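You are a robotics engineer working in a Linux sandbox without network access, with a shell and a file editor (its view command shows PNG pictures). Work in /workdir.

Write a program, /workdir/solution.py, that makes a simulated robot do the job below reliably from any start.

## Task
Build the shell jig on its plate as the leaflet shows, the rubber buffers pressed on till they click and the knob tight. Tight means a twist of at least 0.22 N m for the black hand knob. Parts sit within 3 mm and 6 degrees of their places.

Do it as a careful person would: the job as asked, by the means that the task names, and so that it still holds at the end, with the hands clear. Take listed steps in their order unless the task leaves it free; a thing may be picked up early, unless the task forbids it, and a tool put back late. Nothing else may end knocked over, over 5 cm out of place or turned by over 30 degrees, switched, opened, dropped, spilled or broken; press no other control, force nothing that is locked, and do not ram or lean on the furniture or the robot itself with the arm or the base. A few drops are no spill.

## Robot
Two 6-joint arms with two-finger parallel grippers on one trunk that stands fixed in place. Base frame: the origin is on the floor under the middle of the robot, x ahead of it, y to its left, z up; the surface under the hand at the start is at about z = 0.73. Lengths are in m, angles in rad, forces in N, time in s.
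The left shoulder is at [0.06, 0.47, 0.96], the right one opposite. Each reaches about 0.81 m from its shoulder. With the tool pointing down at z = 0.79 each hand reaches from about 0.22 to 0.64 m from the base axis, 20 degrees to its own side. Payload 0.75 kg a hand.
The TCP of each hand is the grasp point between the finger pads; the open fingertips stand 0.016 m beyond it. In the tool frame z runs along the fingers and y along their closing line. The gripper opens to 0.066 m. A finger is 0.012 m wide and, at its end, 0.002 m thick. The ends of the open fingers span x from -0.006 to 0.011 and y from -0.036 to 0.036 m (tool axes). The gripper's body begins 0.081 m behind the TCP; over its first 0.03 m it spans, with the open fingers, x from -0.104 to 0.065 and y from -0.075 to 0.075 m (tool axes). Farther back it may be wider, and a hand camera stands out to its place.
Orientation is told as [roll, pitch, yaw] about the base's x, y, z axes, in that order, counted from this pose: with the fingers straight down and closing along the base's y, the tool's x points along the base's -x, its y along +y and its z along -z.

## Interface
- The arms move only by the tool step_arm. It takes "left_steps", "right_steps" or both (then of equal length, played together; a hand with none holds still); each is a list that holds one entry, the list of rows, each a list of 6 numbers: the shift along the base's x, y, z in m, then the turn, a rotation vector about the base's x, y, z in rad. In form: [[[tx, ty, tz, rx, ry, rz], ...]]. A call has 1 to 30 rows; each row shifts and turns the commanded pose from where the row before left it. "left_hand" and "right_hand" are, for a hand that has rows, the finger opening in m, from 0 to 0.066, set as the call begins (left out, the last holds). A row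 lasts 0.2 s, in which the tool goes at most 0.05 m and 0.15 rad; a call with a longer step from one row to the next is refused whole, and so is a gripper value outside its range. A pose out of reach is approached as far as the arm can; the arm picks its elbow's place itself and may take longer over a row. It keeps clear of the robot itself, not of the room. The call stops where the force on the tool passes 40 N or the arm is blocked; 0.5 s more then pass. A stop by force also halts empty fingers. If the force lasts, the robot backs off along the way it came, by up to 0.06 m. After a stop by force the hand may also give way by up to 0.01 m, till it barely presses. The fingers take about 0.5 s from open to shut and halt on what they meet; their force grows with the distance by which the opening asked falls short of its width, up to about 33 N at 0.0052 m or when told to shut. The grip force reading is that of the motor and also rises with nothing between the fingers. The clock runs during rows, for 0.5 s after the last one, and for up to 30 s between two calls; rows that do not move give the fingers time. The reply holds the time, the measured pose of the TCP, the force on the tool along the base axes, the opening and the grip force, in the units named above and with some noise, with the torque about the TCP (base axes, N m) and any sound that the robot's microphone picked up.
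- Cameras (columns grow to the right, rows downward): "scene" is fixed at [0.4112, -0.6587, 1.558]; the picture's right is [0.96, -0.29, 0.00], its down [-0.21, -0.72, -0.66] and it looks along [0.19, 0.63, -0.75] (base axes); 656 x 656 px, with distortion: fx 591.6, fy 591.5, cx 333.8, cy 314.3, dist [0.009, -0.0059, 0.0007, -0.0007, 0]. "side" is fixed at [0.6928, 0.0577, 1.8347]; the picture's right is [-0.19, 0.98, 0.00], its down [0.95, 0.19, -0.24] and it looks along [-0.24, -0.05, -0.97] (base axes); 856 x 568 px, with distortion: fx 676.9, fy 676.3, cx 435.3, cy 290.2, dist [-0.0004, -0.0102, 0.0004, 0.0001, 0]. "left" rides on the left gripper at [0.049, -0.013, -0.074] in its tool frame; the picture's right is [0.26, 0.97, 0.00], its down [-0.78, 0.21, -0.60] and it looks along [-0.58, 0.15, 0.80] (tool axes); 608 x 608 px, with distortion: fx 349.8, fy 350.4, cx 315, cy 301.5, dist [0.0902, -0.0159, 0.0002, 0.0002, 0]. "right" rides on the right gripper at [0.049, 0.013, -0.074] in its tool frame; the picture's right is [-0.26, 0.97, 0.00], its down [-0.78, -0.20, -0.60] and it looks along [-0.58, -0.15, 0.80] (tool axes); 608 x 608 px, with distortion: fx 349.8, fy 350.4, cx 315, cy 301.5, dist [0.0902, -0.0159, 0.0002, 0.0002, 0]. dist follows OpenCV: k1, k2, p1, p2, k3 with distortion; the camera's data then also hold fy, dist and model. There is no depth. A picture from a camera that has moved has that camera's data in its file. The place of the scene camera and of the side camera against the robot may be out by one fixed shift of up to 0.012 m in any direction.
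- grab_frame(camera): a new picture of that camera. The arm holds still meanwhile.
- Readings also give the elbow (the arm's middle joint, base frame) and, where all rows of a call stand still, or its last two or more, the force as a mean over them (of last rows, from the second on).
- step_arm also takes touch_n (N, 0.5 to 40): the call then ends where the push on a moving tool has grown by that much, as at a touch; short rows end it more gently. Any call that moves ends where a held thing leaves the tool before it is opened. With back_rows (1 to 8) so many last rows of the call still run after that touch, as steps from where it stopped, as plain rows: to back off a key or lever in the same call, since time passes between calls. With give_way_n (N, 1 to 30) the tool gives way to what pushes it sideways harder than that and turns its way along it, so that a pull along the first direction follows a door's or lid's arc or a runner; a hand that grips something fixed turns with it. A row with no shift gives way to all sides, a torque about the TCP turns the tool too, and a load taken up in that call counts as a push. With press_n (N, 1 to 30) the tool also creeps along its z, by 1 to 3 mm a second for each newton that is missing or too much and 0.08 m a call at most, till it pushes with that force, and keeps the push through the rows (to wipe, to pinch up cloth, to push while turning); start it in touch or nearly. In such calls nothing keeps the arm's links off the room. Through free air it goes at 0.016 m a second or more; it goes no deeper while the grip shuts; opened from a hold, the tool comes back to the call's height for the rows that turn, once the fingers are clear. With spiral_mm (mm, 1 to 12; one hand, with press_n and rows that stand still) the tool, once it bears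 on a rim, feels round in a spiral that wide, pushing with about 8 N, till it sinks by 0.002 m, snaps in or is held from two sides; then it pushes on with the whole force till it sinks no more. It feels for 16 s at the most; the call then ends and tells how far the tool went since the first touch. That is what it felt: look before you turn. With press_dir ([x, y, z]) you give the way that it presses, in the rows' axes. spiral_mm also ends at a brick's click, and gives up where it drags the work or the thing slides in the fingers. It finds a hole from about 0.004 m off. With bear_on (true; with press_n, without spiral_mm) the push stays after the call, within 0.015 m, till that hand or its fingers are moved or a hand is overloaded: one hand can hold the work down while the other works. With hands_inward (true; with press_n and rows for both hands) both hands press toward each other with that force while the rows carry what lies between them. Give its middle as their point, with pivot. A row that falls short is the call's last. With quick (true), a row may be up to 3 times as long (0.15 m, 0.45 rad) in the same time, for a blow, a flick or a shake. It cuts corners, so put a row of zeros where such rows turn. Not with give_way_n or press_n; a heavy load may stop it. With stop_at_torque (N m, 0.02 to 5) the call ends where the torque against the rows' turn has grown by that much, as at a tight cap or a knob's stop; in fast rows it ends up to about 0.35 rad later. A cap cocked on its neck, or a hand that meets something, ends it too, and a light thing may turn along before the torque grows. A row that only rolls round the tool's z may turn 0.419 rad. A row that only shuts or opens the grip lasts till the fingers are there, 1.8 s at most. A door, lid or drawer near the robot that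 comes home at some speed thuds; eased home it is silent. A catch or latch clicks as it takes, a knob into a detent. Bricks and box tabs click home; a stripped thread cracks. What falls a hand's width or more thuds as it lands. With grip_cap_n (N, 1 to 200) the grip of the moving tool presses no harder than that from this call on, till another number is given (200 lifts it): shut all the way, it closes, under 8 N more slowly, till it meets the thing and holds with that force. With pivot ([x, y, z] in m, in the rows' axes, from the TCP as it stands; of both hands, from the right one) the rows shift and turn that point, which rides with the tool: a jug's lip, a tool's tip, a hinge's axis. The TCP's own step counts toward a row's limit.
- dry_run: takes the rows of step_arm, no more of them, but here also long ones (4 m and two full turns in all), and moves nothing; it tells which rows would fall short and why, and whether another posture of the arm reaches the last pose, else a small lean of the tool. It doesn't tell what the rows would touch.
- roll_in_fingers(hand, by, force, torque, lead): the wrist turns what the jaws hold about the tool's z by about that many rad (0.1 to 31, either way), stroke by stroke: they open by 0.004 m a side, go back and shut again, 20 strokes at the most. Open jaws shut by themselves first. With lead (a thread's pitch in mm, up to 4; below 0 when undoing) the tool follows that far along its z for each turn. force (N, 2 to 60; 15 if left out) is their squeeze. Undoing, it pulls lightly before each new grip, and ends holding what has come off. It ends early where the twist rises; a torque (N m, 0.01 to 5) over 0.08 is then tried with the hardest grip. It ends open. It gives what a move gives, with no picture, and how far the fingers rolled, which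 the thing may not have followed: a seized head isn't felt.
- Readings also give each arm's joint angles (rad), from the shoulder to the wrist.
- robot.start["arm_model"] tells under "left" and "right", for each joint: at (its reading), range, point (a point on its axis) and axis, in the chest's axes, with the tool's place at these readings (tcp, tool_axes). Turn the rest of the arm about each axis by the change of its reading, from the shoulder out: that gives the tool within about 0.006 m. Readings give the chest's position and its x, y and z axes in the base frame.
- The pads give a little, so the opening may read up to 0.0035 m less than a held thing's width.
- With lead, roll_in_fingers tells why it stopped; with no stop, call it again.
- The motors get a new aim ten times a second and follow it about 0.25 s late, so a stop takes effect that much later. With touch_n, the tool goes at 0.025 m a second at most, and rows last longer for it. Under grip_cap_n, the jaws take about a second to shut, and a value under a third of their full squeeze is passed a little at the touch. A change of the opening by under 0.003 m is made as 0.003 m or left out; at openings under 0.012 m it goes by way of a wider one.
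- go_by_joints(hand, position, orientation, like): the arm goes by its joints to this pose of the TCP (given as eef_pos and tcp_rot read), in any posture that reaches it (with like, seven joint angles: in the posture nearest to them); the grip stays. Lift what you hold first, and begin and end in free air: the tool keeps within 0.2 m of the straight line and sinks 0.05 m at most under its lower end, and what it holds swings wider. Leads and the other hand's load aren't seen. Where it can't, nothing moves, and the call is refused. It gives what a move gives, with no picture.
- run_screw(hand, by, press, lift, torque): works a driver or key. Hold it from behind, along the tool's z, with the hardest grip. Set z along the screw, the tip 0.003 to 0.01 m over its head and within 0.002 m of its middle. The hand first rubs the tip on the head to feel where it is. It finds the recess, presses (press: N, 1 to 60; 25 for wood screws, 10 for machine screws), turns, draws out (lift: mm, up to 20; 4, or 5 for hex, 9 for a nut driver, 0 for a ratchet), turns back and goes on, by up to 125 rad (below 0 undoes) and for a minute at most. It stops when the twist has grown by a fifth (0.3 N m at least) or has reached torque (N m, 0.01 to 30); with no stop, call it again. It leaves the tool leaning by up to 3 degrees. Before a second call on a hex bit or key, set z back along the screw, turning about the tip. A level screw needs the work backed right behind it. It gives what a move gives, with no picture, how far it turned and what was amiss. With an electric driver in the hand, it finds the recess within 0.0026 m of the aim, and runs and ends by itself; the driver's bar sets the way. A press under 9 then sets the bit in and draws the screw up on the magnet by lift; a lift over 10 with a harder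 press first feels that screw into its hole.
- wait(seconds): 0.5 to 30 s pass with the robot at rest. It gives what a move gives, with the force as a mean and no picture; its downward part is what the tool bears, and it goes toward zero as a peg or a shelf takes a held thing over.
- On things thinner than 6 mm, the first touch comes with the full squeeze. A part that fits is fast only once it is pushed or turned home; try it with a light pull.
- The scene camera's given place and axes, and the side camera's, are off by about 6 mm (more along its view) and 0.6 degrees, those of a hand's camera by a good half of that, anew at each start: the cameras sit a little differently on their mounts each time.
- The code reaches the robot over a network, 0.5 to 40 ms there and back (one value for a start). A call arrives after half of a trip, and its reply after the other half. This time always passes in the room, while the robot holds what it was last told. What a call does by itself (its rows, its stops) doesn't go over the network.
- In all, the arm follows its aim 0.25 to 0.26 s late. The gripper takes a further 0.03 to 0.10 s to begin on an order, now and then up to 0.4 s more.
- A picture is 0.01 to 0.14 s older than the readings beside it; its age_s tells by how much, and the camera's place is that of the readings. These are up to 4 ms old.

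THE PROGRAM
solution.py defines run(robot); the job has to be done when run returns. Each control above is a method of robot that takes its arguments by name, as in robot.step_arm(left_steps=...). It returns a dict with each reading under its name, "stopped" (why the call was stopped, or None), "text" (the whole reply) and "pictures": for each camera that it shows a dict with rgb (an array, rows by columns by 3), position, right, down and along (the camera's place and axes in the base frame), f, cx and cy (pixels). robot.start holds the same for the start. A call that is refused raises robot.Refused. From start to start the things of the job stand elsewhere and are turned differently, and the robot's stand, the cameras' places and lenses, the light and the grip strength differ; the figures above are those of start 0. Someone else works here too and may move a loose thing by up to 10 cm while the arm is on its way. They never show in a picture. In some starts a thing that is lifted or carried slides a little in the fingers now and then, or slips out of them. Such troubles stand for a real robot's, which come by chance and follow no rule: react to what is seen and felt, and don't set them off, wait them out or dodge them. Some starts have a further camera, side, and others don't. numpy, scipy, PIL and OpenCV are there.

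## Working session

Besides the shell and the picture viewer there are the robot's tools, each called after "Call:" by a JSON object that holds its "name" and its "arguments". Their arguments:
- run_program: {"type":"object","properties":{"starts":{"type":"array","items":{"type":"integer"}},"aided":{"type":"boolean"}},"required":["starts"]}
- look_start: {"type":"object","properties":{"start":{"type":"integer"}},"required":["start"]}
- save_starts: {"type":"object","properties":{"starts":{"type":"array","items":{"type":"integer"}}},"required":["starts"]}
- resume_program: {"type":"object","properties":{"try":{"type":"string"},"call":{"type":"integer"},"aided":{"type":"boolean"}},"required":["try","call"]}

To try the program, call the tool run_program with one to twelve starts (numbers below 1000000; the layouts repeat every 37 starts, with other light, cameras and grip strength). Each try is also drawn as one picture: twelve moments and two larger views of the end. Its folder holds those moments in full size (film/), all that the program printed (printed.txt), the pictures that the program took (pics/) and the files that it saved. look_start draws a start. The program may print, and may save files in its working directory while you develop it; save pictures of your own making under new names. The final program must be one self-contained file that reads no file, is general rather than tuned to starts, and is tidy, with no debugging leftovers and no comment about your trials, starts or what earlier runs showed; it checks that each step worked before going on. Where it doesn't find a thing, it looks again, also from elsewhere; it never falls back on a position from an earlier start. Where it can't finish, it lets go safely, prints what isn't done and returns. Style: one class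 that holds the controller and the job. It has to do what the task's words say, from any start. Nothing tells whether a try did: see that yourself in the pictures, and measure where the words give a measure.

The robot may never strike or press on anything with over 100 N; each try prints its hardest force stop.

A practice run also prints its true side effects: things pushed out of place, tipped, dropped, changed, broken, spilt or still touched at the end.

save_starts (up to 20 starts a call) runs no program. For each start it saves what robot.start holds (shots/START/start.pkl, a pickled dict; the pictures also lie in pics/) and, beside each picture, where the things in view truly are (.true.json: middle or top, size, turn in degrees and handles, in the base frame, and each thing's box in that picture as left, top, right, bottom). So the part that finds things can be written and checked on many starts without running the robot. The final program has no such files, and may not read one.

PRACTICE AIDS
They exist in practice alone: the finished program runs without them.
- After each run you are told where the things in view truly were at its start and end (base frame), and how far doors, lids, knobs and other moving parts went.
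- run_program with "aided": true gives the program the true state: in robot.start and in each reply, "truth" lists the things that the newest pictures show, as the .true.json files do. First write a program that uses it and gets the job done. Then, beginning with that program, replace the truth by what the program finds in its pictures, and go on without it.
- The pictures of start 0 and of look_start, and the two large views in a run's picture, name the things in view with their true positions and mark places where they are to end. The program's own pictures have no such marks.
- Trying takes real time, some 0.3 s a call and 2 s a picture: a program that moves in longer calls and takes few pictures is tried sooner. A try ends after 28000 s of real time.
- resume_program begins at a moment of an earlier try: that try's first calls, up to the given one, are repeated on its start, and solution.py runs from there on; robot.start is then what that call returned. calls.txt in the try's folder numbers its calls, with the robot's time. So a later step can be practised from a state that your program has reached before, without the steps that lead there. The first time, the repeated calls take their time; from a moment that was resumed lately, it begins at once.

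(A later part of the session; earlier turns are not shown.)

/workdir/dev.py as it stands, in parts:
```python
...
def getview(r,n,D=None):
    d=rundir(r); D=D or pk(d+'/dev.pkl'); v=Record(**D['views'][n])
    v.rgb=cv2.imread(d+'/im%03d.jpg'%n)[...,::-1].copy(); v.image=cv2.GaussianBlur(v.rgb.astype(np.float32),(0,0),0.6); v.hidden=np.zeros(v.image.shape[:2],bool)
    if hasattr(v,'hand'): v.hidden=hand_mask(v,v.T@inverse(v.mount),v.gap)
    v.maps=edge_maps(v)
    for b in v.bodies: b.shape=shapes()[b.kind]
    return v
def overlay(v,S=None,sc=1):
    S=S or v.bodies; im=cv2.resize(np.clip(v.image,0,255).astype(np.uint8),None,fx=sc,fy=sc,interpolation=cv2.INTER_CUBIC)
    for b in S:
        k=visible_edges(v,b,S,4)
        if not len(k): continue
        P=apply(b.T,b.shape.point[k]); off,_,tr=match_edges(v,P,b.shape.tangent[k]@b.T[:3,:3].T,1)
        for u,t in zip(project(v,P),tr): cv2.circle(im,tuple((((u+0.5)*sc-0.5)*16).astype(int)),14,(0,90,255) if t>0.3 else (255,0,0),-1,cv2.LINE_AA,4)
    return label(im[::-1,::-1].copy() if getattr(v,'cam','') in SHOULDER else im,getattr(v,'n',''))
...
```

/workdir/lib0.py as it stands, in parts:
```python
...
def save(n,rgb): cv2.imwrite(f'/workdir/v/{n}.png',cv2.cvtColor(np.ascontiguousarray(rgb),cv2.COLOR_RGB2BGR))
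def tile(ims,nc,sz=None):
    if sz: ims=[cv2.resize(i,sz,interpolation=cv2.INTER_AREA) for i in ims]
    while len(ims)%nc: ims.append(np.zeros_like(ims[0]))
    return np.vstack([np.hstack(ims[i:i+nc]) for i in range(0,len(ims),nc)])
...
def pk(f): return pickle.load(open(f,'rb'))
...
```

```bash
cd /workdir && sed -n 146,305p runs/029_start162/log.txt | cut -c1-210
```

```text
[158 925s] === PLACE 5 buffer
[161 934s] look left im 38 score 0.72 corr [-0.4 0.5 0.4 -0.4 -0.1 0.6]
[161 949s] examine True buffer [-133.3 -61.1 8.5] tilt 0 rests True TRUE [-133.0 -61.0 8.0] tilt 0
[161 964s] PLAN 11s buffer [-133.3 -61.1 8.5] tilt 0 
     take left cost 3.8 pad [1.3 0.0 14.8] rel 30 lean 30 skew -0 cam under open 32 q [-1.06  0.76  1.53  0.68  0.54 -1.24] 
     put  left cost 12.4 pad [1.3 0.0 14.8] rel 30 lean 30 skew 0 cam under open 32 q [-0.76  1.06  0.58  0.19  1.   -0.38] perch at [56.4 -62.2 92.4] tilt 0
[164 979s] look left im 39 score 0.72 corr [-1.0 0.1 0.0 -0.5 -0.2 0.1]
[164 980s]   follow True [-0.1 -0.5 -0.0 0.2 -0.0 -0.2] buffer [-133.1 -61.1 8.3] tilt 0 TRUE [-133.0 -61.0 8.0] tilt 0
[165 982s]   arrive 1 to [4.9 -0.6 -6.4 -0.2 0.5 -0.2]
[167 985s]   arrive 2 to [-6.4 3.7 -1.1 0.2 -0.6 -0.5]
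[169 989s] picked buffer gap 0.0167
[171 1000s] look left im 40 score 0.66 corr [-2.0 -1.6 0.2 -0.4 0.1 -0.1]
[171 1001s]   held 0.62 grip [-0.6 -8.0 1.2 -1.3 0.2 0.3] buffer [63.8 -62.5 116.9] tilt 1 TRUE [64.0 -62.0 117.0] tilt 1
[171 1002s]   peg moved [-0.1 0.2 -0.3]
[174 1011s]   arrive 3 to [2.9 1.9 -2.6 0.1 0.1 -0.8]
[177 1023s]     push 1.25 moved [-2.0 -1.9 -4.0 0.1 -0.0 -0.0] F [12.8, -12.9, 9.6] gap 0.0167
[178 1027s]     push 2.5 moved [-3.0 -0.4 -0.3 0.0 0.3 -0.0] F [-6.6, 5.8, 9.9] gap 0.0167
[178 1027s]   lower to 0.0 False calls 3 off [-28.1 -28.2 -7.0 2.2 -2.2 5.2]
[180 1031s] look left im 41 score 0.73 corr [-1.0 -1.1 0.2 -0.5 0.2 -0.6]
[180 1032s]   held 0.67 grip [0.5 4.1 -0.4 0.0 -0.0 -0.1] buffer [61.2 -62.8 123.3] tilt 2 TRUE [61.0 -63.0 123.0] tilt 1
[180 1032s]   peg moved [0.1 0.1 0.0]
[181 1035s]   arrive 1 to [4.0 -1.6 2.1 -0.3 -0.5 -1.7]
[184 1046s]     push 1.25 moved [3.5 -1.4 -5.8 0.1 0.0 -0.4] F [-11.9, 11.6, 4.9] gap 0.0165
[185 1050s]     push 2.5 moved [-1.7 6.6 -0.2 0.3 -0.1 0.1] F [-13.0, 12.8, 8.9] gap 0.0167
[185 1050s]   lower to 0.0 False calls 3 off [-20.2 -22.3 -12.9 3.3 -2.6 4.0]
[187 1057s]     push 3.0 moved [1.0 1.8 -3.9 0.2 0.6 -0.5] F [-1.3, 1.4, 10.2] gap 0.0165
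[188 1061s]     push 6 moved [-0.1 -2.9 -9.5 -0.2 -0.1 -0.0] F [-3.1, 4.1, 16.7] gap 0.0167
[188 1061s]   lower to 0.0 False calls 3 off [-20.2 -22.9 -28.6 3.6 -2.4 3.5]
[190 1066s] look left im 42 score 0.72 corr [-1.3 -1.1 0.2 -0.4 0.1 -0.3]
[190 1067s]   held 0.55 grip [-1.4 103.6 0.7 -1.0 0.2 1.8] buffer [63.7 -63.7 120.3] tilt 5 TRUE [62.0 -63.0 122.0] tilt 13
[190 1067s]   peg moved [-0.1 -0.1 -0.1]
[192 1073s]   arrive 2 to [-8.2 -1.6 0.6 0.3 -0.4 0.9]
[195 1083s]     push 1.25 moved [6.0 -5.8 -13.5 0.5 -0.3 -0.4] F [-7.6, 7.2, 6.4] gap 0.0167
[196 1087s]     push 2.5 moved [-1.8 0.7 -5.1 0.1 -0.3 -0.3] F [3.0, -4.0, 10.8] gap 0.0167
[196 1087s]   lower to 0.0 False calls 3 off [39.7 60.7 -24.8 3.6 -2.5 2.6]
[198 1093s]     push 3.0 moved [-0.9 3.6 -4.7 0.0 0.8 -0.1] F [-9.9, 10.3, 9.0] gap 0.0167
[199 1097s]     push 6 moved [-2.0 1.2 0.9 0.2 -0.0 -0.2] F [8.0, -8.4, 19.5] gap 0.0167
[199 1097s]   lower to 0.0 True calls 3 off [31.4 61.0 -32.5 4.2 -2.8 2.3]
[204 1107s] look left im 43 score 0.71 corr [-1.5 -1.1 -0.1 -0.3 0.2 -0.4]
[204 1108s]   follow True [17.7 -9.9 -1.9 1.2 -3.7 2.9] buffer [57.5 -65.8 99.5] tilt 1 TRUE [60.0 -65.0 101.0] tilt 30
[204 1108s] !!! TROUBLE the buffer is not in its place ['fill', 'fill', 'sits', 'sits']
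[206 1109s] recovered
[206 1109s] === PLACE 5 buffer
[206 1109s] seek ['buffer']
[211 1123s] look right im 44 score 0.66 corr [0.8 -5.3 -0.6 -0.8 -0.5 -0.4]
[217 1143s] look left im 45 score 0.71 corr [0.1 0.7 -0.6 0.3 0.1 -1.1]
[222 1158s] look right im 46 score 0.75 corr [0.1 0.2 -0.9 -0.6 -0.4 -0.2]
[226 1172s] look left im 47 score 0.66 corr [-0.7 0.2 -0.4 -0.3 -0.5 0.4]
[229 1185s] look right im 48 score 0.63 corr [-1.3 -1.6 0.7 -1.0 -0.0 0.4]
[232 1201s] look left im 49 score 0.66 corr [-0.1 -0.9 -1.4 -0.9 0.7 -0.1]
[234 1213s] look right im 50 score 0.61 corr [1.0 -1.0 0.7 -0.4 -0.4 -0.6]
[236 1227s] look right im 51 score 0.75 corr [0.1 0.4 -0.2 -0.2 -0.1 0.5]
[238 1240s] look left im 52 score 0.66 corr [-0.8 -0.8 -0.8 -0.2 -0.3 -0.2]
[240 1251s] look right im 53 score 0.64 corr [-0.6 -1.7 3.8 1.2 0.1 -0.7]
[242 1267s] look right im 54 score 0.74 corr [0.0 0.0 -0.3 -0.3 -0.2 0.0]
[244 1280s] look left im 55 score 0.66 corr [0.9 -0.1 -1.2 -0.0 0.1 -0.1]
[246 1290s] look right im 56 score 0.75 corr [0.2 0.4 0.3 -0.7 0.4 0.1]
[248 1300s] look right im 57 score 0.72 corr [0.1 0.5 -0.4 1.1 0.8 -0.3]
[248 1304s] sought; missing ['buffer']
      buffer [15.8 -259.3 8.4] tilt 0 0.65
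      buffer [-89.1 -287.4 8.5] tilt 0 0.72
      buffer [63.9 -344.5 8.4] tilt 0 0.63
      buffer [-145.2 -283.5 8.4] tilt 0 0.71
      buffer [-82.9 -353.5 8.4] tilt 0 0.74
[250 1316s] look right im 58 score 0.69 corr [0.7 0.9 -1.5 -0.9 -0.6 -0.4]
[250 1320s] examine True buffer [16.1 -259.3 8.3] tilt 0 rests True TRUE [16.0 -259.0 8.0] tilt 0
[250 1334s] PLAN 12s buffer [16.1 -259.3 8.3] tilt 0 
     take right cost 7.6 pad [1.3 -0.8 14.7] rel 32 lean 32 skew 12 cam under open 32 q [ 0.39  0.78  1.5   0.78  0.62 -1.06] 
     put  right cost 13.6 pad [1.3 -0.8 14.7] rel 32 lean 39 skew 26 cam under open 32 q [ 0.77  1.01  0.75 -0.17  0.74  1.03] perch at [56.3 -62.5 92.0] tilt 14
[253 1357s] look right im 59 score 0.64 corr [-1.1 0.0 -0.9 -1.0 -1.3 -0.7]
[253 1358s]   follow True [0.5 -0.3 -0.9 0.5 0.9 -0.3] buffer [16.6 -258.4 8.1] tilt 0 TRUE [16.0 -259.0 8.0] tilt 0
[254 1361s]   arrive 1 to [-0.4 -0.2 -2.4 0.2 -0.2 -0.9]
[255 1364s]   arrive 1 to [-1.1 -1.8 -2.5 -0.6 -0.5 0.3]
[257 1378s] picked buffer gap 0.0195
[260 1399s] look right im 60 score 0.62 corr [-0.3 -3.4 2.0 -0.5 -0.4 -0.3]
[260 1399s]   held 0.52 grip [-65.4 9.2 0.4 -0.6 0.2 -2.1] buffer [59.5 -65.2 120.9] tilt 17 TRUE [62.0 -65.0 119.0] tilt 17
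[260 1399s]   peg moved [0.0 -0.1 -0.1]
[273 1483s] !!! TROUBLE the right hand does not come to its place ['fill', 'fill', 'bring', 'insert', 'perch', 'enter', 'arrive', 'arrive']
[276 1495s] look right im 61 score 0.62 corr [-0.9 -0.5 -0.6 -0.3 -0.7 -0.2]
[276 1496s]   held 0.04 grip [0.0 0.0 0.0 0.0 0.0 0.0] buffer [15.1 -260.4 28.3] tilt 0 TRUE [17.0 -259.0 33.0] tilt 19
[282 1514s] recovered
[282 1514s] === PLACE 5 buffer
[282 1514s] seek ['buffer']
[285 1519s] look right im 62 score 0.73 corr [0.1 0.1 -0.8 -0.1 -0.2 0.5]
[287 1527s] look right im 63 score 0.64 corr [-0.9 -0.4 -1.1 -0.6 -0.2 0.1]
[289 1536s] look right im 64 score 0.73 corr [-0.2 0.7 -0.0 -0.5 -0.3 0.4]
[291 1543s] look right im 65 score 0.75 corr [-0.2 -0.4 0.7 0.1 -0.0 0.0]
[293 1553s] look right im 66 score 0.66 corr [-0.8 -0.5 3.1 1.1 0.1 -0.7]
[295 1566s] look right im 67 score 0.74 corr [0.1 -0.4 -0.1 -0.1 -0.3 0.3]
[297 1574s] look right im 68 score 0.60 corr [0.4 0.4 -1.4 -0.3 -0.6 -0.5]
[299 1588s] look right im 69 score 0.76 corr [0.2 0.2 0.2 -0.4 0.3 0.1]
[302 1601s] look left im 70 score 0.70 corr [0.1 0.5 -0.7 0.4 -0.2 -0.8]
[304 1614s] look right im 71 score 0.70 corr [0.1 0.6 -0.4 1.0 0.7 -0.4]
[306 1633s] look left im 72 score 0.64 corr [-1.0 0.2 -0.3 0.2 -0.2 0.1]
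[308 1648s] look left im 73 score 0.65 corr [-0.6 -1.1 -1.6 -0.5 0.0 0.5]
[310 1658s] look left im 74 score 0.64 corr [0.2 -0.8 0.6 0.1 -0.1 -0.3]
[312 1667s] look left im 75 score 0.66 corr [0.5 0.1 -0.2 -0.0 0.0 -0.0]
[312 1668s] sought; missing ['buffer']
      buffer [13.8 -261.2 8.4] tilt 0 0.70
      buffer [-89.0 -287.5 8.5] tilt 0 0.72
      buffer [64.3 -344.3 8.3] tilt 0 0.63
      buffer [-145.5 -283.3 8.4] tilt 0 0.71
      buffer [-82.9 -353.5 8.4] tilt 0 0.74
[314 1676s] look right im 76 score 0.68 corr [0.7 0.3 -0.9 -0.3 -0.5 -0.2]
[314 1680s] examine True buffer [14.1 -261.2 8.4] tilt 0 rests True TRUE [14.0 -261.0 8.0] tilt 0
[314 1703s] PLAN 18s buffer [14.1 -261.2 8.4] tilt 0 
     take right cost 1.4 pad [0.0 0.0 10.0] rel 12 lean 12 skew -0 cam under open 32 q [ 0.54  0.83  1.29  0.02  0.82 -0.05] 
     put  right cost 1.3 pad [0.0 0.0 10.0] rel 12 lean 12 skew 0 cam under open 32 q [ 0.88  0.71  1.54  0.02  0.7  -0.05] at [-140.0 -150.0 0.0] tilt 0
[317 1725s] look right im 77 score 0.66 corr [-0.8 0.1 -0.1 -0.7 -1.0 -0.2]
[317 1725s]   follow True [0.2 -0.4 -0.6 0.1 0.0 -0.1] buffer [14.3 -261.2 8.3] tilt 0 TRUE [14.0 -261.0 8.0] tilt 0
[318 1727s]   arrive 1 to [-2.2 2.0 -0.1 0.0 -0.3 0.0]
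[319 1729s]   arrive 1 to [2.2 1.7 -2.0 -0.5 0.4 -0.2]
[321 1738s] picked buffer gap 0.0167
[323 1747s] look right im 78 score 0.55 corr [-0.6 0.3 -1.0 -0.1 -1.1 -0.4]
[323 1747s]   held 0.58 grip [-2.2 -2.8 0.6 -1.5 -0.1 -0.6] buffer [-140.3 -148.4 29.5] tilt 0 TRUE [-140.0 -148.0 29.0] tilt 3
[324 1752s]   arrive 1 to [0.4 0.7 3.2 0.9 0.1 0.5]
[326 1764s]     push 1.0 moved [2.3 -2.4 2.0 0.4 0.5 -0.2] F [0.8, 1.8, 7.0] gap 0.0165
[327 1771s]     push 2 moved [-0.0 -1.8 1.8 -0.1 0.1 -0.2] F [3.7, 4.0, 8.4] gap 0.0165
[327 1771s]   lower to -1.0 False calls 3 off [2.7 -3.9 4.2 1.3 0.6 1.2]
[331 1783s] look right im 79 score 0.59 corr [-0.1 0.1 -0.4 -0.7 -1.1 -0.0]
[331 1783s]   follow True [0.4 -0.4 0.2 -0.5 -0.6 -0.1] buffer [-139.4 -150.1 8.4] tilt 0 TRUE [-139.0 -150.0 8.0] tilt 0
[331 1794s] PLAN 10s buffer [-139.4 -150.1 8.4] tilt 0 
     take left cost 3.8 pad [1.3 0.0 14.8] rel 30 lean 30 skew 0 cam under open 32 q [-0.98  0.92  1.2  -0.32  0.55  0.56] 
     put  left cost 12.1 pad [1.3 0.0 14.8] rel 30 lean 30 skew -0 cam under open 32 q [-0.76  1.06  0.59  0.19  1.   -0.38] perch at [56.4 -62.1 92.0] tilt 0
[336 1813s] look left im 80 score 0.63 corr [-0.8 0.1 -0.3 -0.1 -0.5 0.2]
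[336 1814s]   follow True [-0.5 -0.3 -0.7 0.0 -0.1 -0.2] buffer [-139.4 -150.3 8.2] tilt 0 TRUE [-139.0 -150.0 8.0] tilt 0
[337 1816s]   arrive 1 to [4.4 -2.0 -3.5 -0.6 0.2 -0.4]
[340 1822s]   arrive 3 to [2.1 -0.7 -0.2 -0.5 -0.3 1.0]
[342 1828s] picked buffer gap 0.0162
[344 1838s] look left im 81 score 0.70 corr [-0.8 -0.9 0.5 -0.1 -0.3 -0.1]
[344 1838s]   held 0.63 grip [-1.7 -31.3 1.3 -0.8 0.4 1.4] buffer [63.8 -61.1 119.0] tilt 2 TRUE [62.0 -60.0 120.0] tilt 1
[344 1838s]   peg moved [-0.2 -0.2 -0.1]
[352 1883s]   arrive 8 to [-2.1 -4.7 1.2 0.8 0.2 3.3]
[355 1903s]     push 1.25 moved [0.5 -1.3 -0.6 -0.4 0.4 0.2] F [-7.6, 7.0, 6.0] gap 0.0162
[356 1909s]     push 2.5 moved [-2.6 2.2 -1.6 -0.2 0.5 -0.2] F [-4.6, 5.3, 7.4] gap 0.0162
[356 1909s]   lower to 0.0 False calls 3 off [-42.7 -63.1 -8.8 4.7 -3.4 12.5]
[358 1915s] look left im 82 score 0.71 corr [-1.1 -1.0 0.3 -0.2 0.2 -0.2]
[358 1916s]   held 0.54 grip [-3.5 4.9 2.2 0.5 0.2 -0.3] buffer [62.8 -65.3 131.4] tilt 4 TRUE [61.0 -65.0 133.0] tilt 8
[358 1916s]   peg moved [0.2 0.1 0.2]
[365 1972s]   arrive 7 to [-1.6 -5.1 0.7 1.1 0.1 2.7]
[368 1995s]     push 1.25 moved [0.5 -2.2 -1.7 -0.3 0.1 0.2] F [-1.6, 0.7, 5.7] gap 0.0162
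[369 2001s]     push 2.5 moved [0.1 2.8 1.4 -0.1 0.4 -0.1] F [2.1, -1.3, 11.4] gap 0.0162
[369 2001s]   lower to 0.0 False calls 3 off [-32.7 -59.8 -5.3 4.6 -1.9 12.5]
[371 2008s] look left im 83 score 0.71 corr [-1.0 -0.9 0.2 -0.3 0.2 -0.3]
[371 2008s]   held 0.61 grip [2.7 154.6 -2.1 -0.6 -0.1 -0.6] buffer [62.4 -62.8 131.1] tilt 5 TRUE [62.0 -62.0 132.0] tilt 8
[371 2008s]   peg moved [0.1 0.0 0.1]
[378 2064s]   arrive 7 to [-7.0 -3.4 -1.3 -0.2 -0.2 3.2]
[381 2082s]     push 1.25 moved [1.6 -2.5 -1.6 0.5 -0.4 0.2] F [-3.4, 3.7, 8.6] gap 0.0162
[382 2086s]     push 2.5 moved [-1.6 2.8 -0.1 0.0 0.2 -0.0] F [8.3, -7.8, 11.9] gap 0.0162
[382 2086s]   lower to 0.0 False calls 3 off [36.6 82.6 -5.4 4.4 -3.6 12.5]
[384 2091s] look left im 84 score 0.69 corr [-0.9 -1.2 0.1 -0.3 0.1 -0.0]
[384 2091s]   held 0.61 grip [-0.5 2.2 0.5 -0.2 0.0 -0.2] buffer [64.3 -65.2 132.6] tilt 6 TRUE [64.0 -65.0 133.0] tilt 9
[384 2091s]   peg moved [0.2 0.0 0.1]
[390 2133s]   arrive 6 to [-0.7 -3.0 -1.2 0.9 0.6 3.1]
   SOUND 391 heard: snap
[393 2157s]     push 1.25 moved [2.6 -1.4 -1.6 0.2 -0.3 0.0] F [10.8, -11.3, 10.3] gap 0.0162
[394 2161s]     push 2.5 moved [-0.0 2.6 1.3 -0.1 0.2 0.1] F [-9.4, 8.5, 10.0] gap 0.0162
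[394 2161s]   lower to 0.0 False calls 3 off [43.3 104.9 5.1 4.2 -0.6 11.8]
[398 2174s] CHECKPOINT p5
[398 2174s] === PLACE 6 buffer
```

```bash
cd /workdir && sed -n 412,442p runs/029_start162/log.txt | cut -c1-210; echo ...; sed -n 305,332p runs/029_start159/log.txt | cut -c1-210
```

```text
[531 2634s] === PLACE 9 buffer
[534 2639s] look right im 102 score 0.73 corr [0.7 0.6 0.3 -0.7 -0.6 0.2]
[534 2641s] examine True buffer [-82.1 -353.5 8.4] tilt 0 rests True TRUE [-83.0 -353.0 8.0] tilt 0
[534 2643s] PLAN 2s buffer [-82.1 -353.5 8.4] tilt 0 
     take right cost 3.0 pad [0.0 0.0 8.5] rel 42 lean 42 skew 0 cam under open 32 q [ 0.75  0.82  1.53 -0.63  1.28  2.36] 
     put  right cost 2.7 pad [0.0 0.0 8.5] rel 42 lean 42 skew 0 cam under open 32 q [ 1.04  0.92  0.89 -0.54  0.79  0.84] at [-56.2 -0.2 109.3] tilt 0
[537 2652s] look right im 103 score 0.81 corr [-1.5 0.9 -0.7 -0.2 -0.6 0.7]
[537 2652s]   follow True [-0.7 -0.2 -0.4 1.9 -0.4 0.0] buffer [-80.1 -353.9 8.4] tilt 0 TRUE [-83.0 -353.0 8.0] tilt 0
[538 2654s]   arrive 1 to [-1.2 -1.8 1.4 -0.1 -0.1 -0.2]
[539 2655s]   arrive 1 to [-0.3 -2.0 0.7 0.1 -1.1 -0.3]
[541 2662s] picked buffer gap 0.0164
[543 2672s] look right im 104 score 0.59 corr [-1.1 -0.8 -0.8 -0.2 0.5 -0.4]
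[543 2672s]   held 0.60 grip [-0.9 -7.7 0.6 0.5 -0.2 -0.2] buffer [-61.7 2.1 146.3] tilt 1 TRUE [-62.0 2.0 146.0] tilt 0
[543 2672s]   peg moved [0.1 -0.0 0.0]
[544 2676s]   arrive 1 to [-2.6 2.9 2.0 -0.4 0.1 -0.3]
[547 2693s]     push 1.25 moved [-0.2 -1.2 1.3 -0.3 0.4 0.1] F [-0.4, -1.2, 8.1] gap 0.0186
[548 2697s]     push 2.5 moved [-5.7 0.5 3.8 -0.1 -0.4 0.0] F [-6.4, -11.8, 8.7] gap 0.0186
[548 2697s]   lower to 5.0 False calls 3 off [5.1 -15.2 3.7 -0.4 4.2 5.4]
[550 2708s]     push 2.5 moved [-2.2 -4.3 4.7 -0.2 0.2 -0.0] F [1.5, 3.2, 10.1] gap 0.0186
[551 2712s]     push 5 moved [-7.1 -5.1 12.8 -0.3 -0.1 -0.3] F [5.5, 12.3, 15.5] gap 0.0186
[551 2712s]   lower to -1.0 False calls 3 off [3.7 -41.2 24.7 -0.3 6.4 10.9]
[552 2717s]     push 8 moved [-13.0 -5.3 15.3 -0.2 -0.4 -0.4] F [6.3, 12.9, 22.5] gap 0.0188
[553 2723s]     push 11 moved [-20.4 1.8 14.7 -1.1 -1.9 -4.8] F [4.5, 8.8, 27.4] gap 0.0176
[558 2740s] look right im 105 score 0.62 corr [-0.3 0.1 -2.5 -1.0 0.8 -0.1]
[558 2740s]   follow False [0.0 0.0 0.0 0.0 0.0 0.0] buffer [-56.2 -0.2 119.9] tilt 0 TRUE [-55.0 -63.0 96.0] tilt 0
[562 2755s] look left im 106 score 0.68 corr [-2.0 -0.4 0.1 -0.4 0.7 0.1]
[562 2756s]   follow False [0.0 0.0 0.0 0.0 0.0 0.0] buffer [-56.2 -0.2 119.9] tilt 0 TRUE [-55.0 -63.0 96.0] tilt 0
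[564 2760s] look left im 107 score 0.67 corr [-2.0 -1.0 -0.7 -0.0 0.7 0.2]
[564 2762s]   follow False [0.0 0.0 0.0 0.0 0.0 0.0] buffer [-56.2 -0.2 119.9] tilt 0 TRUE [-55.0 -63.0 96.0] tilt 0
[564 2762s] !!! TROUBLE the buffer is not in its place ['fill', 'fill', 'sits', 'sits']
[566 2765s] recovered
...
[362 1804s] PLAN 2s buffer [-95.8 -420.6 -0.4] tilt 92 
     take right cost 2.5 pad [0.0 0.0 8.5] rel 48 lean 44 skew 2 cam over open 32 q [-0.16  0.68  1.98  0.91  0.97  0.53] 
     put  right cost 2.5 pad [0.0 0.0 8.5] rel 48 lean 48 skew 0 cam under open 32 q [ 1.06  0.76  1.27 -0.98  0.63  1.31] at [-55.5 -0.7 109.1] tilt 0
[365 1818s] look right im 72 score 0.83 corr [-0.3 0.9 -0.8 -0.4 -0.2 -0.0]
[365 1818s]   follow True [-114.6 -19.9 -29.5 2.8 -1.0 -3.3] buffer [-93.2 -421.6 -2.7] tilt 85 TRUE [-95.0 -421.0 -2.0] tilt 86
[366 1821s]   arrive 1 to [-1.5 3.8 -1.1 -1.2 -0.4 -0.4]
[367 1823s]   arrive 1 to [0.4 -3.6 0.2 -0.7 -0.2 -0.3]
[369 1829s] picked buffer gap 0.0173
[372 1845s] look right im 73 score 0.60 corr [1.2 1.1 1.3 -1.6 -0.4 0.6]
[372 1846s]   held 0.65 grip [-1.3 14.0 1.2 2.8 -0.1 -2.3] buffer [-65.6 -2.0 145.9] tilt 1 TRUE [-64.0 -1.0 146.0] tilt 2
[372 1846s]   peg moved [-0.1 0.3 0.3]
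[377 1863s]   arrive 5 to [-1.8 -0.9 0.9 -0.1 0.9 1.5]
[380 1878s]     push 1.25 moved [-4.0 6.4 1.3 -2.3 -1.6 -5.3] F [-3.2, -5.2, 3.6] gap 0.0191
[381 1883s]     push 2.5 moved [4.5 -2.2 -3.6 0.0 -0.0 -0.1] F [-0.9, -1.1, 9.7] gap 0.0191
[381 1883s]   lower to 5.0 False calls 3 off [17.9 -14.5 -5.4 -2.7 1.4 5.2]
[383 1893s]     push 2.5 moved [2.9 -1.1 -0.7 -0.1 0.2 -0.0] F [1.0, 2.5, 10.9] gap 0.0191
[384 1898s]     push 5 moved [4.5 -0.6 1.2 -0.2 -0.2 -0.8] F [3.0, 7.3, 16.9] gap 0.0191
[384 1898s]   lower to -1.0 False calls 3 off [37.2 -31.6 0.5 -1.6 4.6 10.6]
[385 1905s]     push 8 moved [6.7 9.2 -5.1 -0.7 -0.6 -1.7] F [2.2, 3.0, 21.5] gap 0.0191
[386 1911s]     push 11 moved [2.8 38.2 -20.9 -4.0 -5.3 -15.9] F [1.6, 2.8, 20.2] gap 0.0169
[391 1928s] look right im 74 score 0.65 corr [-1.1 0.9 -0.3 -1.1 0.2 0.6]
[391 1929s]   follow False [0.0 0.0 0.0 0.0 0.0 0.0] buffer [-55.6 -0.4 119.9] tilt 0 TRUE [-55.0 -62.0 96.0] tilt 0
[396 1942s] look left im 75 score 0.63 corr [-0.1 0.6 -0.7 -0.2 0.3 -0.0]
[396 1946s]   follow False [0.0 0.0 0.0 0.0 0.0 0.0] buffer [-55.6 -0.4 119.9] tilt 0 TRUE [-55.0 -62.0 96.0] tilt 0
[398 1953s] look left im 76 score 0.68 corr [-0.3 0.1 -0.5 -0.1 0.2 -0.1]
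[398 1957s]   follow False [0.0 0.0 0.0 0.0 0.0 0.0] buffer [-55.6 -0.4 119.9] tilt 0 TRUE [-55.0 -62.0 96.0] tilt 0
[398 1957s] !!! TROUBLE the buffer is not in its place ['fill', 'fill', 'sits', 'sits']
[400 1963s] recovered
```

```bash
cd /workdir && cat drv.py cl.py; python3 drv.py runs/029_start162 543 550 | cut -c1-220; python3 cl.py runs/029_start162 543 549 | cut -c1-250
```

```text
from dev import *
D=pk(sys.argv[1]+'/dev.pkl'); a,b=int(sys.argv[2]),int(sys.argv[3])
for d in D['drives']:
    if a<=d.n<=b: print(d.n,d.rows,'miss',mm(d.goal-d.q),'way',d.way,'trim',mm(d.trim[d.way,range(6)]).round(),'xyz',mm(chain(d.side,d.q)[0][:3,3]-chain(d.side,d.goal)[0][:3,3]),d.F)
# cl.py rundir a b : calls a..b
from dev import *
D=pk(sys.argv[1]+'/dev.pkl'); a,b=int(sys.argv[2]),int(sys.argv[3])
for n,(name,k,r) in enumerate(D['log'],1):
    if a<=n<=b:
        s='left' if 'left_steps' in k or k.get('camera')=='left' or k.get('hand')=='left' else 'right'
        rows=k.get(s+'_steps',[[]])[0]
        print(n,name[:4],s,len(rows),'sum',mm(np.sum(rows,0)) if rows else '',{x:y for x,y in k.items() if 'steps' not in x and x!='camera'} or '','pos',mm(r[s+'_eef_pos']),'F',r[s+'_contact_force'],'M',r[s+'_moment'],'gap',r[s+'_finger_gap'],(r.get('stopped') or '')[:40])
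544 6 miss [-0.6 -2.6  5.1 -4.6 -4.8  5.9] way [-1  1  1 -1 -1  1] trim [0. 0. 0. 0. 0. 0.] xyz [-0.6  0.4 -0.5] [-1.2, -0.1, 3.5]
545 7 miss [-5.6 -0.1 12.7  6.5 -4.5 -8.8] way [-1  1  1 -1 -1  1] trim [-0. -1.  2. -4. -3.  4.] xyz [-1.   3.5  5.1] [-0.6, 4.1, 8.5]
546 2 miss [-2.4  5.5  4.1  4.7 -6.  -0. ] way [ 0  1  1 -1 -1  1] trim [ 0. -1.  2. -4. -3.  4.] xyz [-0.2  0.8  5.2] [-7.1, -9.4, 9.1]
549 4 miss [-3.9 13.5  3.5 11.8 -3.3 -2.1] way [ 0  1  1 -1 -1  1] trim [ 0. -1.  2. -4. -3.  4.] xyz [ 0.1  2.1 11.1] [-1.4, 1.1, 9.7]Traceback (most recent call last):
  File "/workdir/cl.py", line 8, in <module>
    print(n,name[:4],s,len(rows),'sum',mm(np.sum(rows,0)) if rows else '',{x:y for x,y in k.items() if 'steps' not in x and x!='camera'} or '','pos',mm(r[s+'_eef_pos']),'F',r[s+'_contact_force'],'M',r[s+'_moment'],'gap',r[s+'_finger_gap'],(r.get('stopped') or '')[:40])
                                                                                                                                                        ~^^^^^^^^^^^^^^
KeyError: 'right_eef_pos'
```

```bash
cd /workdir && python3 drv.py runs/029_start159 372 382 | cut -c1-220; python3 cl.py runs/029_start159 372 381 | cut -c1-250; cat src/g3_arm.py
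```

```text
373 7 miss [-2.4  4.  -1.6  1.7 -0.7  7.3] way [-1  1  1 -1 -1  1] trim [0. 0. 0. 0. 0. 0.] xyz [-1.1  0.7  2. ] [-1.9, -0.1, 6.2]
374 8 miss [  2.5   3.   -8.4   6.1   1.  -15.8] way [-1  1  1 -1 -1  1] trim [-1.  1.  2.  1. -1.  6.] xyz [ 0.8 -2.5 -0.8] [-0.2, 0.7, 3.3]
375 9 miss [-2.5 -3.   2.8  1.1 -5.6 -4.4] way [-1  1  1 -1 -1  1] trim [ 0.  2. -3.  4. -0. -0.] xyz [-0.7  0.4 -0.9] [0.4, 2.0, 3.4]
376 9 miss [-1.5 -0.1 -1.6 -1.  -1.7  0.7] way [-1  1  1 -1 -1  1] trim [-0.  1. -1.  4. -2. -2.] xyz [-1.  -0.1 -0.9] [0.0, 2.4, 2.1]
377 9 miss [-1.4 -0.5  6.3 -4.9 -5.1  7.8] way [-1  1  1 -1 -1  1] trim [-1.  1. -2.  4. -3. -2.] xyz [-0.1  0.9  1.5] [-1.1, 0.8, 4.4]
378 6 miss [-6.4 16.4 -0.2  5.6 -6.2 -2.8] way [-1  1  1 -1 -1  1] trim [-2.  0.  0.  2. -5.  1.] xyz [-2.   2.4 10.7] [-8.1, -3.6, 14.8]
379 4 miss [ -1.6  16.4   2.6  -4.9 -10.5   4.3] way [ 0  1  1 -1 -1  1] trim [ 0.  0.  0.  2. -5.  1.] xyz [ 0.2  0.3 10.8] [-10.1, -9.9, 13.7]
382 4 miss [-1.2 13.9  4.7  7.8 -0.   1. ] way [ 0  1  1 -1 -1  1] trim [ 0.  0.  0.  2. -5.  1.] xyz [ 1.1  2.6 11.4] [-3.4, -4.4, 11.4]
# ---------------------------------------------------------------- the arms
SHOULDER = {'left': np.array([0.06, 0.47, 0.96]), 'right': np.array([0.06, -0.47, 0.96])}
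MIRROR = {'left': np.array([-1, 1, 1, -1, 1, -1]), 'right': np.ones(6)}
AXES = np.array([EZ, EY, EY, EZ, EY, EZ])
LINKS = np.array([(0, 0, 0), (0, 0, 0), (0.0595, 0, 0.3), (0, 0, 0.3), (0, 0, 0), (0, 0, 0)])
UPPER_ARM, FOREARM, WRIST_TO_TCP = np.linalg.norm(LINKS[2]), LINKS[3, 2], 0.1997
PAD, TIP, TIP_SIZE = np.array([(2.7, 0, 12), (2.7, 0, 17), (5, 1.75, 0)]) / 1000

# What is unknown of an arm: where its joints read zero, how they sag, where its base and its hand sit,
# and a small rest that changes from move to move.
ZERO, SAG, BASE, TOOL, REST = np.s_[:6], np.s_[6:12], np.s_[12:15], np.s_[15:21], np.s_[21:]
ERROR_SPREAD = np.r_[0.025, 0.02, 0.02, [0.05] * 3, 0, [0.002] * 2, [0.008] * 3, [0.012] * 3, [0.008] * 3, [0.001] * 3,
                     [0.001] * 3, [0.0005] * 3]


def chain(side, q):
    """The TCP's pose, and each joint's axis and place, at the joint angles q."""
    R, p, axes, places = np.eye(3), SHOULDER[side], [], []
    for angle, axis, link in zip(q, AXES, LINKS):
        p = p + R @ link
        R = R @ turn(axis * angle)
        axes.append(R @ axis)
        places.append(p)
    return pose(R, p + WRIST_TO_TCP * R[:, 2]), np.array(axes), np.array(places)


def joints_for(side, T):
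    """Joint angles that bring the TCP to T (one pose or many), or as near as the stretched arm gets."""
    x, y, z = (T[..., :3, 3] - WRIST_TO_TCP * T[..., :3, 2] - SHOULDER[side]).T
    far = (x * x + y * y + z * z - UPPER_ARM ** 2 - FOREARM ** 2) / (2 * UPPER_ARM * FOREARM)
    bend, kink = np.arccos(np.clip(far, -1, 1)), np.arctan2(LINKS[2, 0], LINKS[2, 2])
    waist = np.arctan2(y, x)
    lift = np.arctan2(np.hypot(x, y), z) - np.arctan2(FOREARM * np.sin(bend), UPPER_ARM + FOREARM * np.cos(bend))
    forearm = Rotation.from_euler('ZY', np.array([waist, lift + bend]).T).as_matrix()
    R = np.einsum('...ki,...kj->ij...', forearm, T[..., :3, :3])
    return np.array([waist, lift - kink, bend + kink, np.arctan2(R[1, 2], R[0, 2]),
                     np.arccos(np.clip(R[2, 2], -1, 1)), np.arctan2(R[2, 1], -R[2, 0])]).T


def torques(side, q, point, force):
    """The joint torques that push with a force at a point."""
    _, axes, places = chain(side, q)
    return np.cross(axes, point - places) @ force


def weight_torques(side, q, load=0.0):
    """The joint torques that carry the arm and a load (kg) in its hand."""
    T, axes, places = chain(side, q)
    masses = ((places[1:3].mean(0), 0.8, 2), (places[2:4].mean(0), 0.75, 3),
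              (apply(T, (-0.025, 0, -0.11)), 0.75, 6), (apply(T, (0, 0, 0.05)), load, 6))
    return sum(9.81 * mass * np.cross(axes, at - places)[:, 2] * (np.arange(6) < borne_by)
               for at, mass, borne_by in masses)


def true_hand(side, q, error, load=0.0):
    """Where the hand truly is when the joints read q."""
    T = chain(side, q + error[ZERO] - error[SAG] * weight_torques(side, q, load))[0]
    T = T @ nudged(np.eye(4), error[TOOL] + error[REST])
    return pose(T[:3, :3], T[:3, 3] + error[BASE])


def joints_to_read(side, T, error, load=0.0):
    """What the joints read when the hand truly is at T."""
    T = pose(T[:3, :3], T[:3, 3] - error[BASE]) @ inverse(nudged(np.eye(4), error[TOOL] + error[REST]))
    q = joints_for(side, T) - error[ZERO]
    return q + error[SAG] * weight_torques(side, q, load)


def error_slopes(side, q, error, load, about):
    """How the hand turns about a point and shifts with each of the arm's errors."""
    T, axes, places = chain(side, q + error[ZERO])
    about = about - error[BASE]
    joints = np.c_[axes, np.cross(axes, about - places)]
    own = T[:3, :3].T
    tool = np.r_[np.c_[own, np.cross(own, about - T[:3, 3])], np.c_[0 * own, own]]
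    return np.r_[joints, -joints * weight_torques(side, q, load)[:, None], np.eye(6)[3:], tool, tool].T


LOWEST = np.array([-1.9, -1.6, 0.36, -2.7, 0.25, -2.85])
HIGHEST = np.array([1.9, 1.2, 2.75, 2.7, 2.05, 2.85])
STIFFNESS = np.array([45, 125, 100, 20, 55, 15])
# A joint sags under the weight that it carries, and trails its aim by its friction (rad, rad per N m).
DROOP = np.array([0, 0.0029, 0.0023, 0.011, 0.005, 0.02])
FRICTION = np.array([0.0028, 0.0045, 0.007, 0.003, 0.003, 0.003])
LOAD_FRICTION = np.array([0, 0.0015, 0, 0, 0, 0])


def usual_lag(side, q, way, load):
    own, carried = weight_torques(side, q), weight_torques(side, q, load)
    return way * (FRICTION + LOAD_FRICTION * np.abs(carried)) + DROOP * own + (carried - own) / STIFFNESS


def tool_axes(heading, lean, roll=0.0):
    """Fingers down, leaning toward a heading, and rolled about their length."""
    return turn(EZ * heading) @ turn(-EY * lean) @ np.diag([-1.0, 1, -1]) @ turn(EZ * roll)


def heading_to(side, point):
    return np.arctan2(*(point - SHOULDER[side])[1::-1])


def shifted(T, by):
    return pose(T[:3, :3], T[:3, 3] + by)


def between(start, end, step):
    """Poses along the straight way from start (left out) to end."""
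    twist = twist_between(end, start)
    count = int(np.ceil(max(np.linalg.norm(twist[3:]), 0.2 * np.linalg.norm(twist[:3]), 1e-9) / step))
    return [nudged(start, twist * k / count) for k in range(1, count + 1)]

Traceback (most recent call last):
  File "/workdir/cl.py", line 8, in <module>
    print(n,name[:4],s,len(rows),'sum',mm(np.sum(rows,0)) if rows else '',{x:y for x,y in k.items() if 'steps' not in x and x!='camera'} or '','pos',mm(r[s+'_eef_pos']),'F',r[s+'_contact_force'],'M',r[s+'_moment'],'gap',r[s+'_finger_gap'],(r.get('stopped') or '')[:40])
                                                                                                                                                        ~^^^^^^^^^^^^^^
KeyError: 'right_eef_pos'
```

```bash
cd /workdir && cat src/g4_things.py | head -110; cat sh.py
```

```text
# ---------------------------------------------------------------- the kit (mm)
# The board's frame lies on the mat under the middle of the jig; a part's lies in the middle of its foot.
MAT, MAT_THICK = (-176.5, 138.5, -404.5, 405), 12
PLATE, PLATE_TOP = (-100, 100, -203.3, 170.2), 14.7
BLOCK, BLOCK_TOP = (84.9, 124.7, -375.2, -245.5), 11.7
PLATE_LABEL, MAT_LABEL = (-88.9, -71, -187.9, -112.9), (-176.5, -162.3, -75.4, 75.4)
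POST_Y, STUD_Y, PIN_Y, STUD_HIGH = 148.2, -158.3, -186.3, 41.3
SLOT_X, RIB_Y, PEG_X = 24, 62, 56
SHELF = {'low rib': 72.1, 'tall rib': 94.9}
RACK = ('low rib', 'tall rib', 'low rib', 'long rib', 'long rib')
RACK_X, RACK_Y, RACK_PITCH, RACK_HIGH, RACK_AREA = -10, 216, 43, 21.5, (-70, 50, 200, 405)
SHELL = (98, 125, 135)
UPRIGHT = pose(turn(EX * np.pi / 2))


def bore(r, x, y, top, bottom, chamfer=1.2):
    return lathe([(r + chamfer, top), (r, top - chamfer), (r, bottom)], x, y)


def board_shape():
    plate = [slab(oblong(*PLATE, 8), 0, PLATE_TOP), bore(5.2, 0, POST_Y, PLATE_TOP, 4),
             bore(4.2, 0, PIN_Y, PLATE_TOP, 4)]
    for x in (-SLOT_X, SLOT_X):
        plate.append([ring(oblong(x - 6.4 - wider, x + 6.4 + wider, -60.6 - wider, 60.6 + wider), PLATE_TOP - deep)
                      for wider, deep in ((1.2, 0), (0, 1.2), (0, 10.7))])
    block = [slab(oblong(*BLOCK, 3), 0, BLOCK_TOP), bore(5.2, 104, -270.8, BLOCK_TOP, 2, 0.1),
             bore(4.2, 104, -345.1, BLOCK_TOP, 2, 0.1)]
    stud = [lathe([(3.9, PLATE_TOP), (3.9, PLATE_TOP + STUD_HIGH - 1), (2.9, PLATE_TOP + STUD_HIGH)], 0, STUD_Y)]
    cheeks = [slab(oblong(-12, 12, -3.2, 3.2) + (RACK_X + x, RACK_Y + RACK_PITCH * k + y), 0, RACK_HIGH)
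              for k in range(len(RACK)) for x in (-45, 45) for y in (-10.2, 10.2)]
    printed = [[ring(oblong(*PLATE_LABEL), PLATE_TOP)], [ring(oblong(*MAT_LABEL), 0)], [ring(oblong(*MAT), 0)]]
    return shape((plate, STILL, 1.5, 0.7), (block, STILL, 1.5, 0.7), (stud, STILL, 1.5, 0.5),
                 (cheeks, STILL, 2, 0.8), (printed, STILL, 2, None))


def arc(wide, high, x0, x1, n):
    t = np.linspace(np.arccos(x0 / wide), np.arccos(x1 / wide), n)
    return np.c_[wide * np.cos(t), high * np.sin(t)]


def rib_piece(half):
    return [slab(np.vstack([half, half[::-1] * (-1, 1)]), -6, 6)], UPRIGHT, 2, 0.6


def long_rib_shape():
    wide, high = np.array(SHELL[1:]) * np.sqrt(1 - (SLOT_X / SHELL[0]) ** 2)
    slot, floor, chamfer = 6.3, 54.6, 3

    def lip(x, lower=0.0):
        return x, high * np.sqrt(1 - (x / wide) ** 2) - chamfer - lower

    return shape(rib_piece(np.vstack([
        [(60, -10), (60, 0)], arc(wide, high, wide, RIB_Y + slot + chamfer, 16),
        [lip(RIB_Y + slot, 1.5), (RIB_Y + slot, floor), (RIB_Y - slot, floor), lip(RIB_Y - slot)],
        arc(wide, high, RIB_Y - slot - chamfer, slot + chamfer, 8), [lip(slot), (slot, floor)]])))


def cross_rib_shape(kind, y):
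    wide, high = np.array(SHELL[::2]) * np.sqrt(1 - (y / SHELL[1]) ** 2)
    shelf, slot, wall = SHELF[kind], 6.5, 43
    half = np.vstack([[(SLOT_X - slot, 0), (SLOT_X - slot, 55.8), (SLOT_X + slot, 55.8), (SLOT_X + slot, 0)],
                      arc(wide, high, wide, wide * np.sqrt(1 - (shelf / high) ** 2), 12), [(wall, shelf)],
                      arc(wide, high, wall, 3, 9)])
    pegs = [lathe([(3.8, shelf), (3.8, shelf + 9), (2.8, shelf + 10)], x) for x in (-PEG_X, PEG_X)]
    return shape(rib_piece(half), (pegs, STILL, 1.5, 0.5))


def star(inset):
    a = np.arange(60) * np.pi / 30
    r = np.interp(np.abs(wrap(5 * a - np.pi / 2)), np.linspace(0, np.pi, 7), (19.7, 19.6, 19.2, 18.4, 17.5, 17.1, 16.9)) - inset
    return np.c_[r * np.cos(a), r * np.sin(a)]


def kit_shapes():
    def small(*lofts):
        return shape((lofts, STILL, 1, 0.4))

    buffer = lathe([(4, 10), (4, 0.5), (4.5, 0), (10, 0), (10, 14), (7, 17)])
    return {
        'board': board_shape(),
        'long rib': long_rib_shape(),
        'tall rib': cross_rib_shape('tall rib', 0),
        'low rib': cross_rib_shape('low rib', RIB_Y),
        'buffer': small(buffer),
        'squeezed buffer': small([level * (0.975, 0.925, 0.975) + 0.2 * EZ for level in buffer]),
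        'post': small(lathe([(4, 0), (5, 1), (5, 10), (10, 10), (10, 38), (8, 40)])),
        'pin': small(lathe([(3, 0), (4, 1), (4, 10), (7, 10), (7, 28), (4, 28), (4, 37), (3, 38)])),
        'sleeve': small(lathe([(9, 0), (9, 18)]), lathe([(5.4, 18), (4.4, 17), (4.4, 1), (5.4, 0)])),
        'strap': small(slab(oblong(-36.5, 36.5, -13, 13, 3), 0, 12),
                       bore(4.4, 3.5, 0, 12, 0), bore(4.4, -24.6, 0, 12, 0)),
        'knob': small(lathe([(8.2, 0), (8.2, 9.3)]), [ring(star(0), 9.3), ring(star(0), 21.3), ring(star(2.7), 24)]),
    }


# ---------------------------------------------------------------- the hand (mm, tool frame)
OPEN, SHUT = 0.066, 0.004
# Cuts through a finger: z, x from and to, and y from and to, counted outward from its pad.
FINGER = ((17, -2.3, 7.7, 0, 1.75), (-30, -18.7, 17.2, 4.35, 22), (-47, -23, 23, 6, 23.5), (-51.5, -24, 32, 6.5, 22),
          (-68, -16, 22, 5.5, 29))


def finger_rings(sign):
    return [ring(oblong(x0, x1, *sorted((sign * y0, sign * y1))), z) for z, x0, x1, y0, y1 in FINGER[::-1]]


def fingertips_shape(gap):
    """The outlines of both fingers' ends, by which a hand's camera finds how it sits."""
    tips = shape(*(([finger_rings(sign)[-2:]], pose(p=sign * gap / 2 * EY), 0.6, None) for sign in (-1, 1)))
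    tips.sharp[:] = False
    at_root = tips.point[:, 2] < (FINGER[1][0] + 0.5) / 1000
# sh.py rundir list-of-views [scale]
from dev import *
r=[d for d in sorted(glob.glob('runs/*')) if d.endswith(sys.argv[1])][-1] if not sys.argv[1].startswith('runs') else sys.argv[1]
D=pk(r+'/dev.pkl'); ns=eval(sys.argv[2]); ns=[n if n>=0 else len(D['views'])+n for n in ns]
ims=[overlay(getview(r,n,D)) for n in ns]; sz=int(sys.argv[3]) if len(sys.argv)>3 else 608
save('a',tile(ims,min(len(ims),1900//sz),(sz,sz)))
```

```bash
cd /workdir && cat dev.py; ls runs/029_start159 | head -20
```

```text
import pickle,glob,time,sys
import build
exec(build.core())
from lib0 import save,tile,pk,load,truth
np.set_printoptions(linewidth=200,suppress=True)
def mm(v): return (np.array(v)*1000).round(1)
def readq(r,h): return np.array(r[h+'_joint angles'])[[0,1,3,4,5,6]]*MIRROR[h]
def zoom(v,c,half,n=400,S=None,up=None,only=None):
    "virtual camera from the same eye looking at c; half = half width (m) at c"
    z=unit(c-v.T[:3,3]); u=EZ if up is None else np.array(up,float); x=unit(np.cross(z,u)); y=np.cross(z,x)
    g=(np.arange(n)+0.5-n/2)/(n/2)*half; P=c+g[None,:,None]*x+g[:,None,None]*y
    uv=project(v,P.reshape(-1,3)).reshape(n,n,2).astype(np.float32)
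    im=np.clip(cv2.remap(v.image,uv[...,0],uv[...,1],cv2.INTER_CUBIC),0,255).astype(np.uint8)
    d=np.linalg.norm(c-v.T[:3,3])
    for b in only or S or []:
        k=visible_edges(v,b,S,2); Q=apply(b.T,b.shape.point[k])-v.T[:3,3]
        for q in Q:
            u=np.array([q@x,q@y])/(q@z)*d/half*n/2+n/2-0.5
            if abs(u-n/2).max()<n/2: cv2.circle(im,tuple((u*16).astype(int)),14,(255,0,0),-1,cv2.LINE_AA,4)
    return im
def label(im,t):
    im=np.ascontiguousarray(im); cv2.putText(im,str(t),(3,14),0,0.5,(0,0,255),1); return im
_K={}
def shapes():
    if not _K: _K.update(kit_shapes())
    return _K
def rundir(r): return sorted(glob.glob('/workdir/runs/%03d_*'%r))[0] if isinstance(r,int) else r
def getview(r,n,D=None):
    d=rundir(r); D=D or pk(d+'/dev.pkl'); v=Record(**D['views'][n])
    v.rgb=cv2.imread(d+'/im%03d.jpg'%n)[...,::-1].copy(); v.image=cv2.GaussianBlur(v.rgb.astype(np.float32),(0,0),0.6); v.hidden=np.zeros(v.image.shape[:2],bool)
    if hasattr(v,'hand'): v.hidden=hand_mask(v,v.T@inverse(v.mount),v.gap)
    v.maps=edge_maps(v)
    for b in v.bodies: b.shape=shapes()[b.kind]
    return v
def overlay(v,S=None,sc=1):
    S=S or v.bodies; im=cv2.resize(np.clip(v.image,0,255).astype(np.uint8),None,fx=sc,fy=sc,interpolation=cv2.INTER_CUBIC)
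    for b in S:
        k=visible_edges(v,b,S,4)
        if not len(k): continue
        P=apply(b.T,b.shape.point[k]); off,_,tr=match_edges(v,P,b.shape.tangent[k]@b.T[:3,:3].T,1)
        for u,t in zip(project(v,P),tr): cv2.circle(im,tuple((((u+0.5)*sc-0.5)*16).astype(int)),14,(0,90,255) if t>0.3 else (255,0,0),-1,cv2.LINE_AA,4)
    return label(im[::-1,::-1].copy() if getattr(v,'cam','') in SHOULDER else im,getattr(v,'n',''))
def offline(v):
    b=JigBuilder.__new__(JigBuilder); b.shapes=shapes(); b.bodies=list(v.bodies); b.board=b.bodies[0]; b.chart_ground()
    b.arms=[Record(side=s,held=None,mat_colour=np.array([115.,134,123])) for s in SHOULDER]; b.left,b.right=b.arms; return b
def mock(O):
    class R: start=load(0)
    b=JigBuilder(R); b.lay_out(pose(p=(O[0],O[1],0.742))); b.chart_ground(); return b
def show(h,b):
    T=h.T@h.H; R=T[:3,:3]; pad=mm(apply(h.H,PAD))
    return '%s cost %.1f pad %s lean %.0f skew %.0f cam %s heading %.0f open %.0f q %s'%(h.arm.side,h.cost,pad,np.degrees(np.arccos(-R[2,2])),np.degrees(np.arcsin(R[2,1])),'under' if R[2,0]<=0 else 'over',np.degrees(np.arctan2(-R[1,0],-R[0,0])),h.opening*1000,b.joints(h.arm,T).round(2))
def built(O,n=5):
    b=mock(O); b.bodies=[b.board]
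    for pl in b.places[:n]:
        pl.part=b.body(pl.kind,b.target(pl),fixed=True); pl.part.placed=True; b.bodies.append(pl.part)
    return b
def fromck(d,name):
    b=mock((0.5,0.03))
    class U(pickle.Unpickler):
        def persistent_load(_,k): return b.shapes[k]
    vars(b).update(U(open('/workdir/runs/%s/ck_%s.pkl'%(d,name),'rb')).load()); b.chart_ground(); return b
def loc(b,p): return mm(apply(inverse(b.board.T),middle(p)))
calls.txt
ck_p0.pkl
ck_p1.pkl
ck_p10.pkl
ck_p11.pkl
ck_p12.pkl
ck_p13.pkl
ck_p14.pkl
ck_p15.pkl
ck_p2.pkl
ck_p3.pkl
ck_p4.pkl
ck_p5.pkl
ck_p6.pkl
ck_p7.pkl
ck_p8.pkl
ck_p9.pkl
dev.pkl
film
film.png
```

```bash
cd /workdir && cat > t.py <<'E'
from dev import *
ims=[]
for r,ns in (('runs/029_start159',(73,74)),('runs/029_start162',(104,105))):
    D=pk(r+'/dev.pkl')
    for n in ns:
        v=getview(r,n,D); ims.append(overlay(v))
save('a',tile(ims,2,(608,608)))
E
python3 t.py
```

```text
(no output)
```

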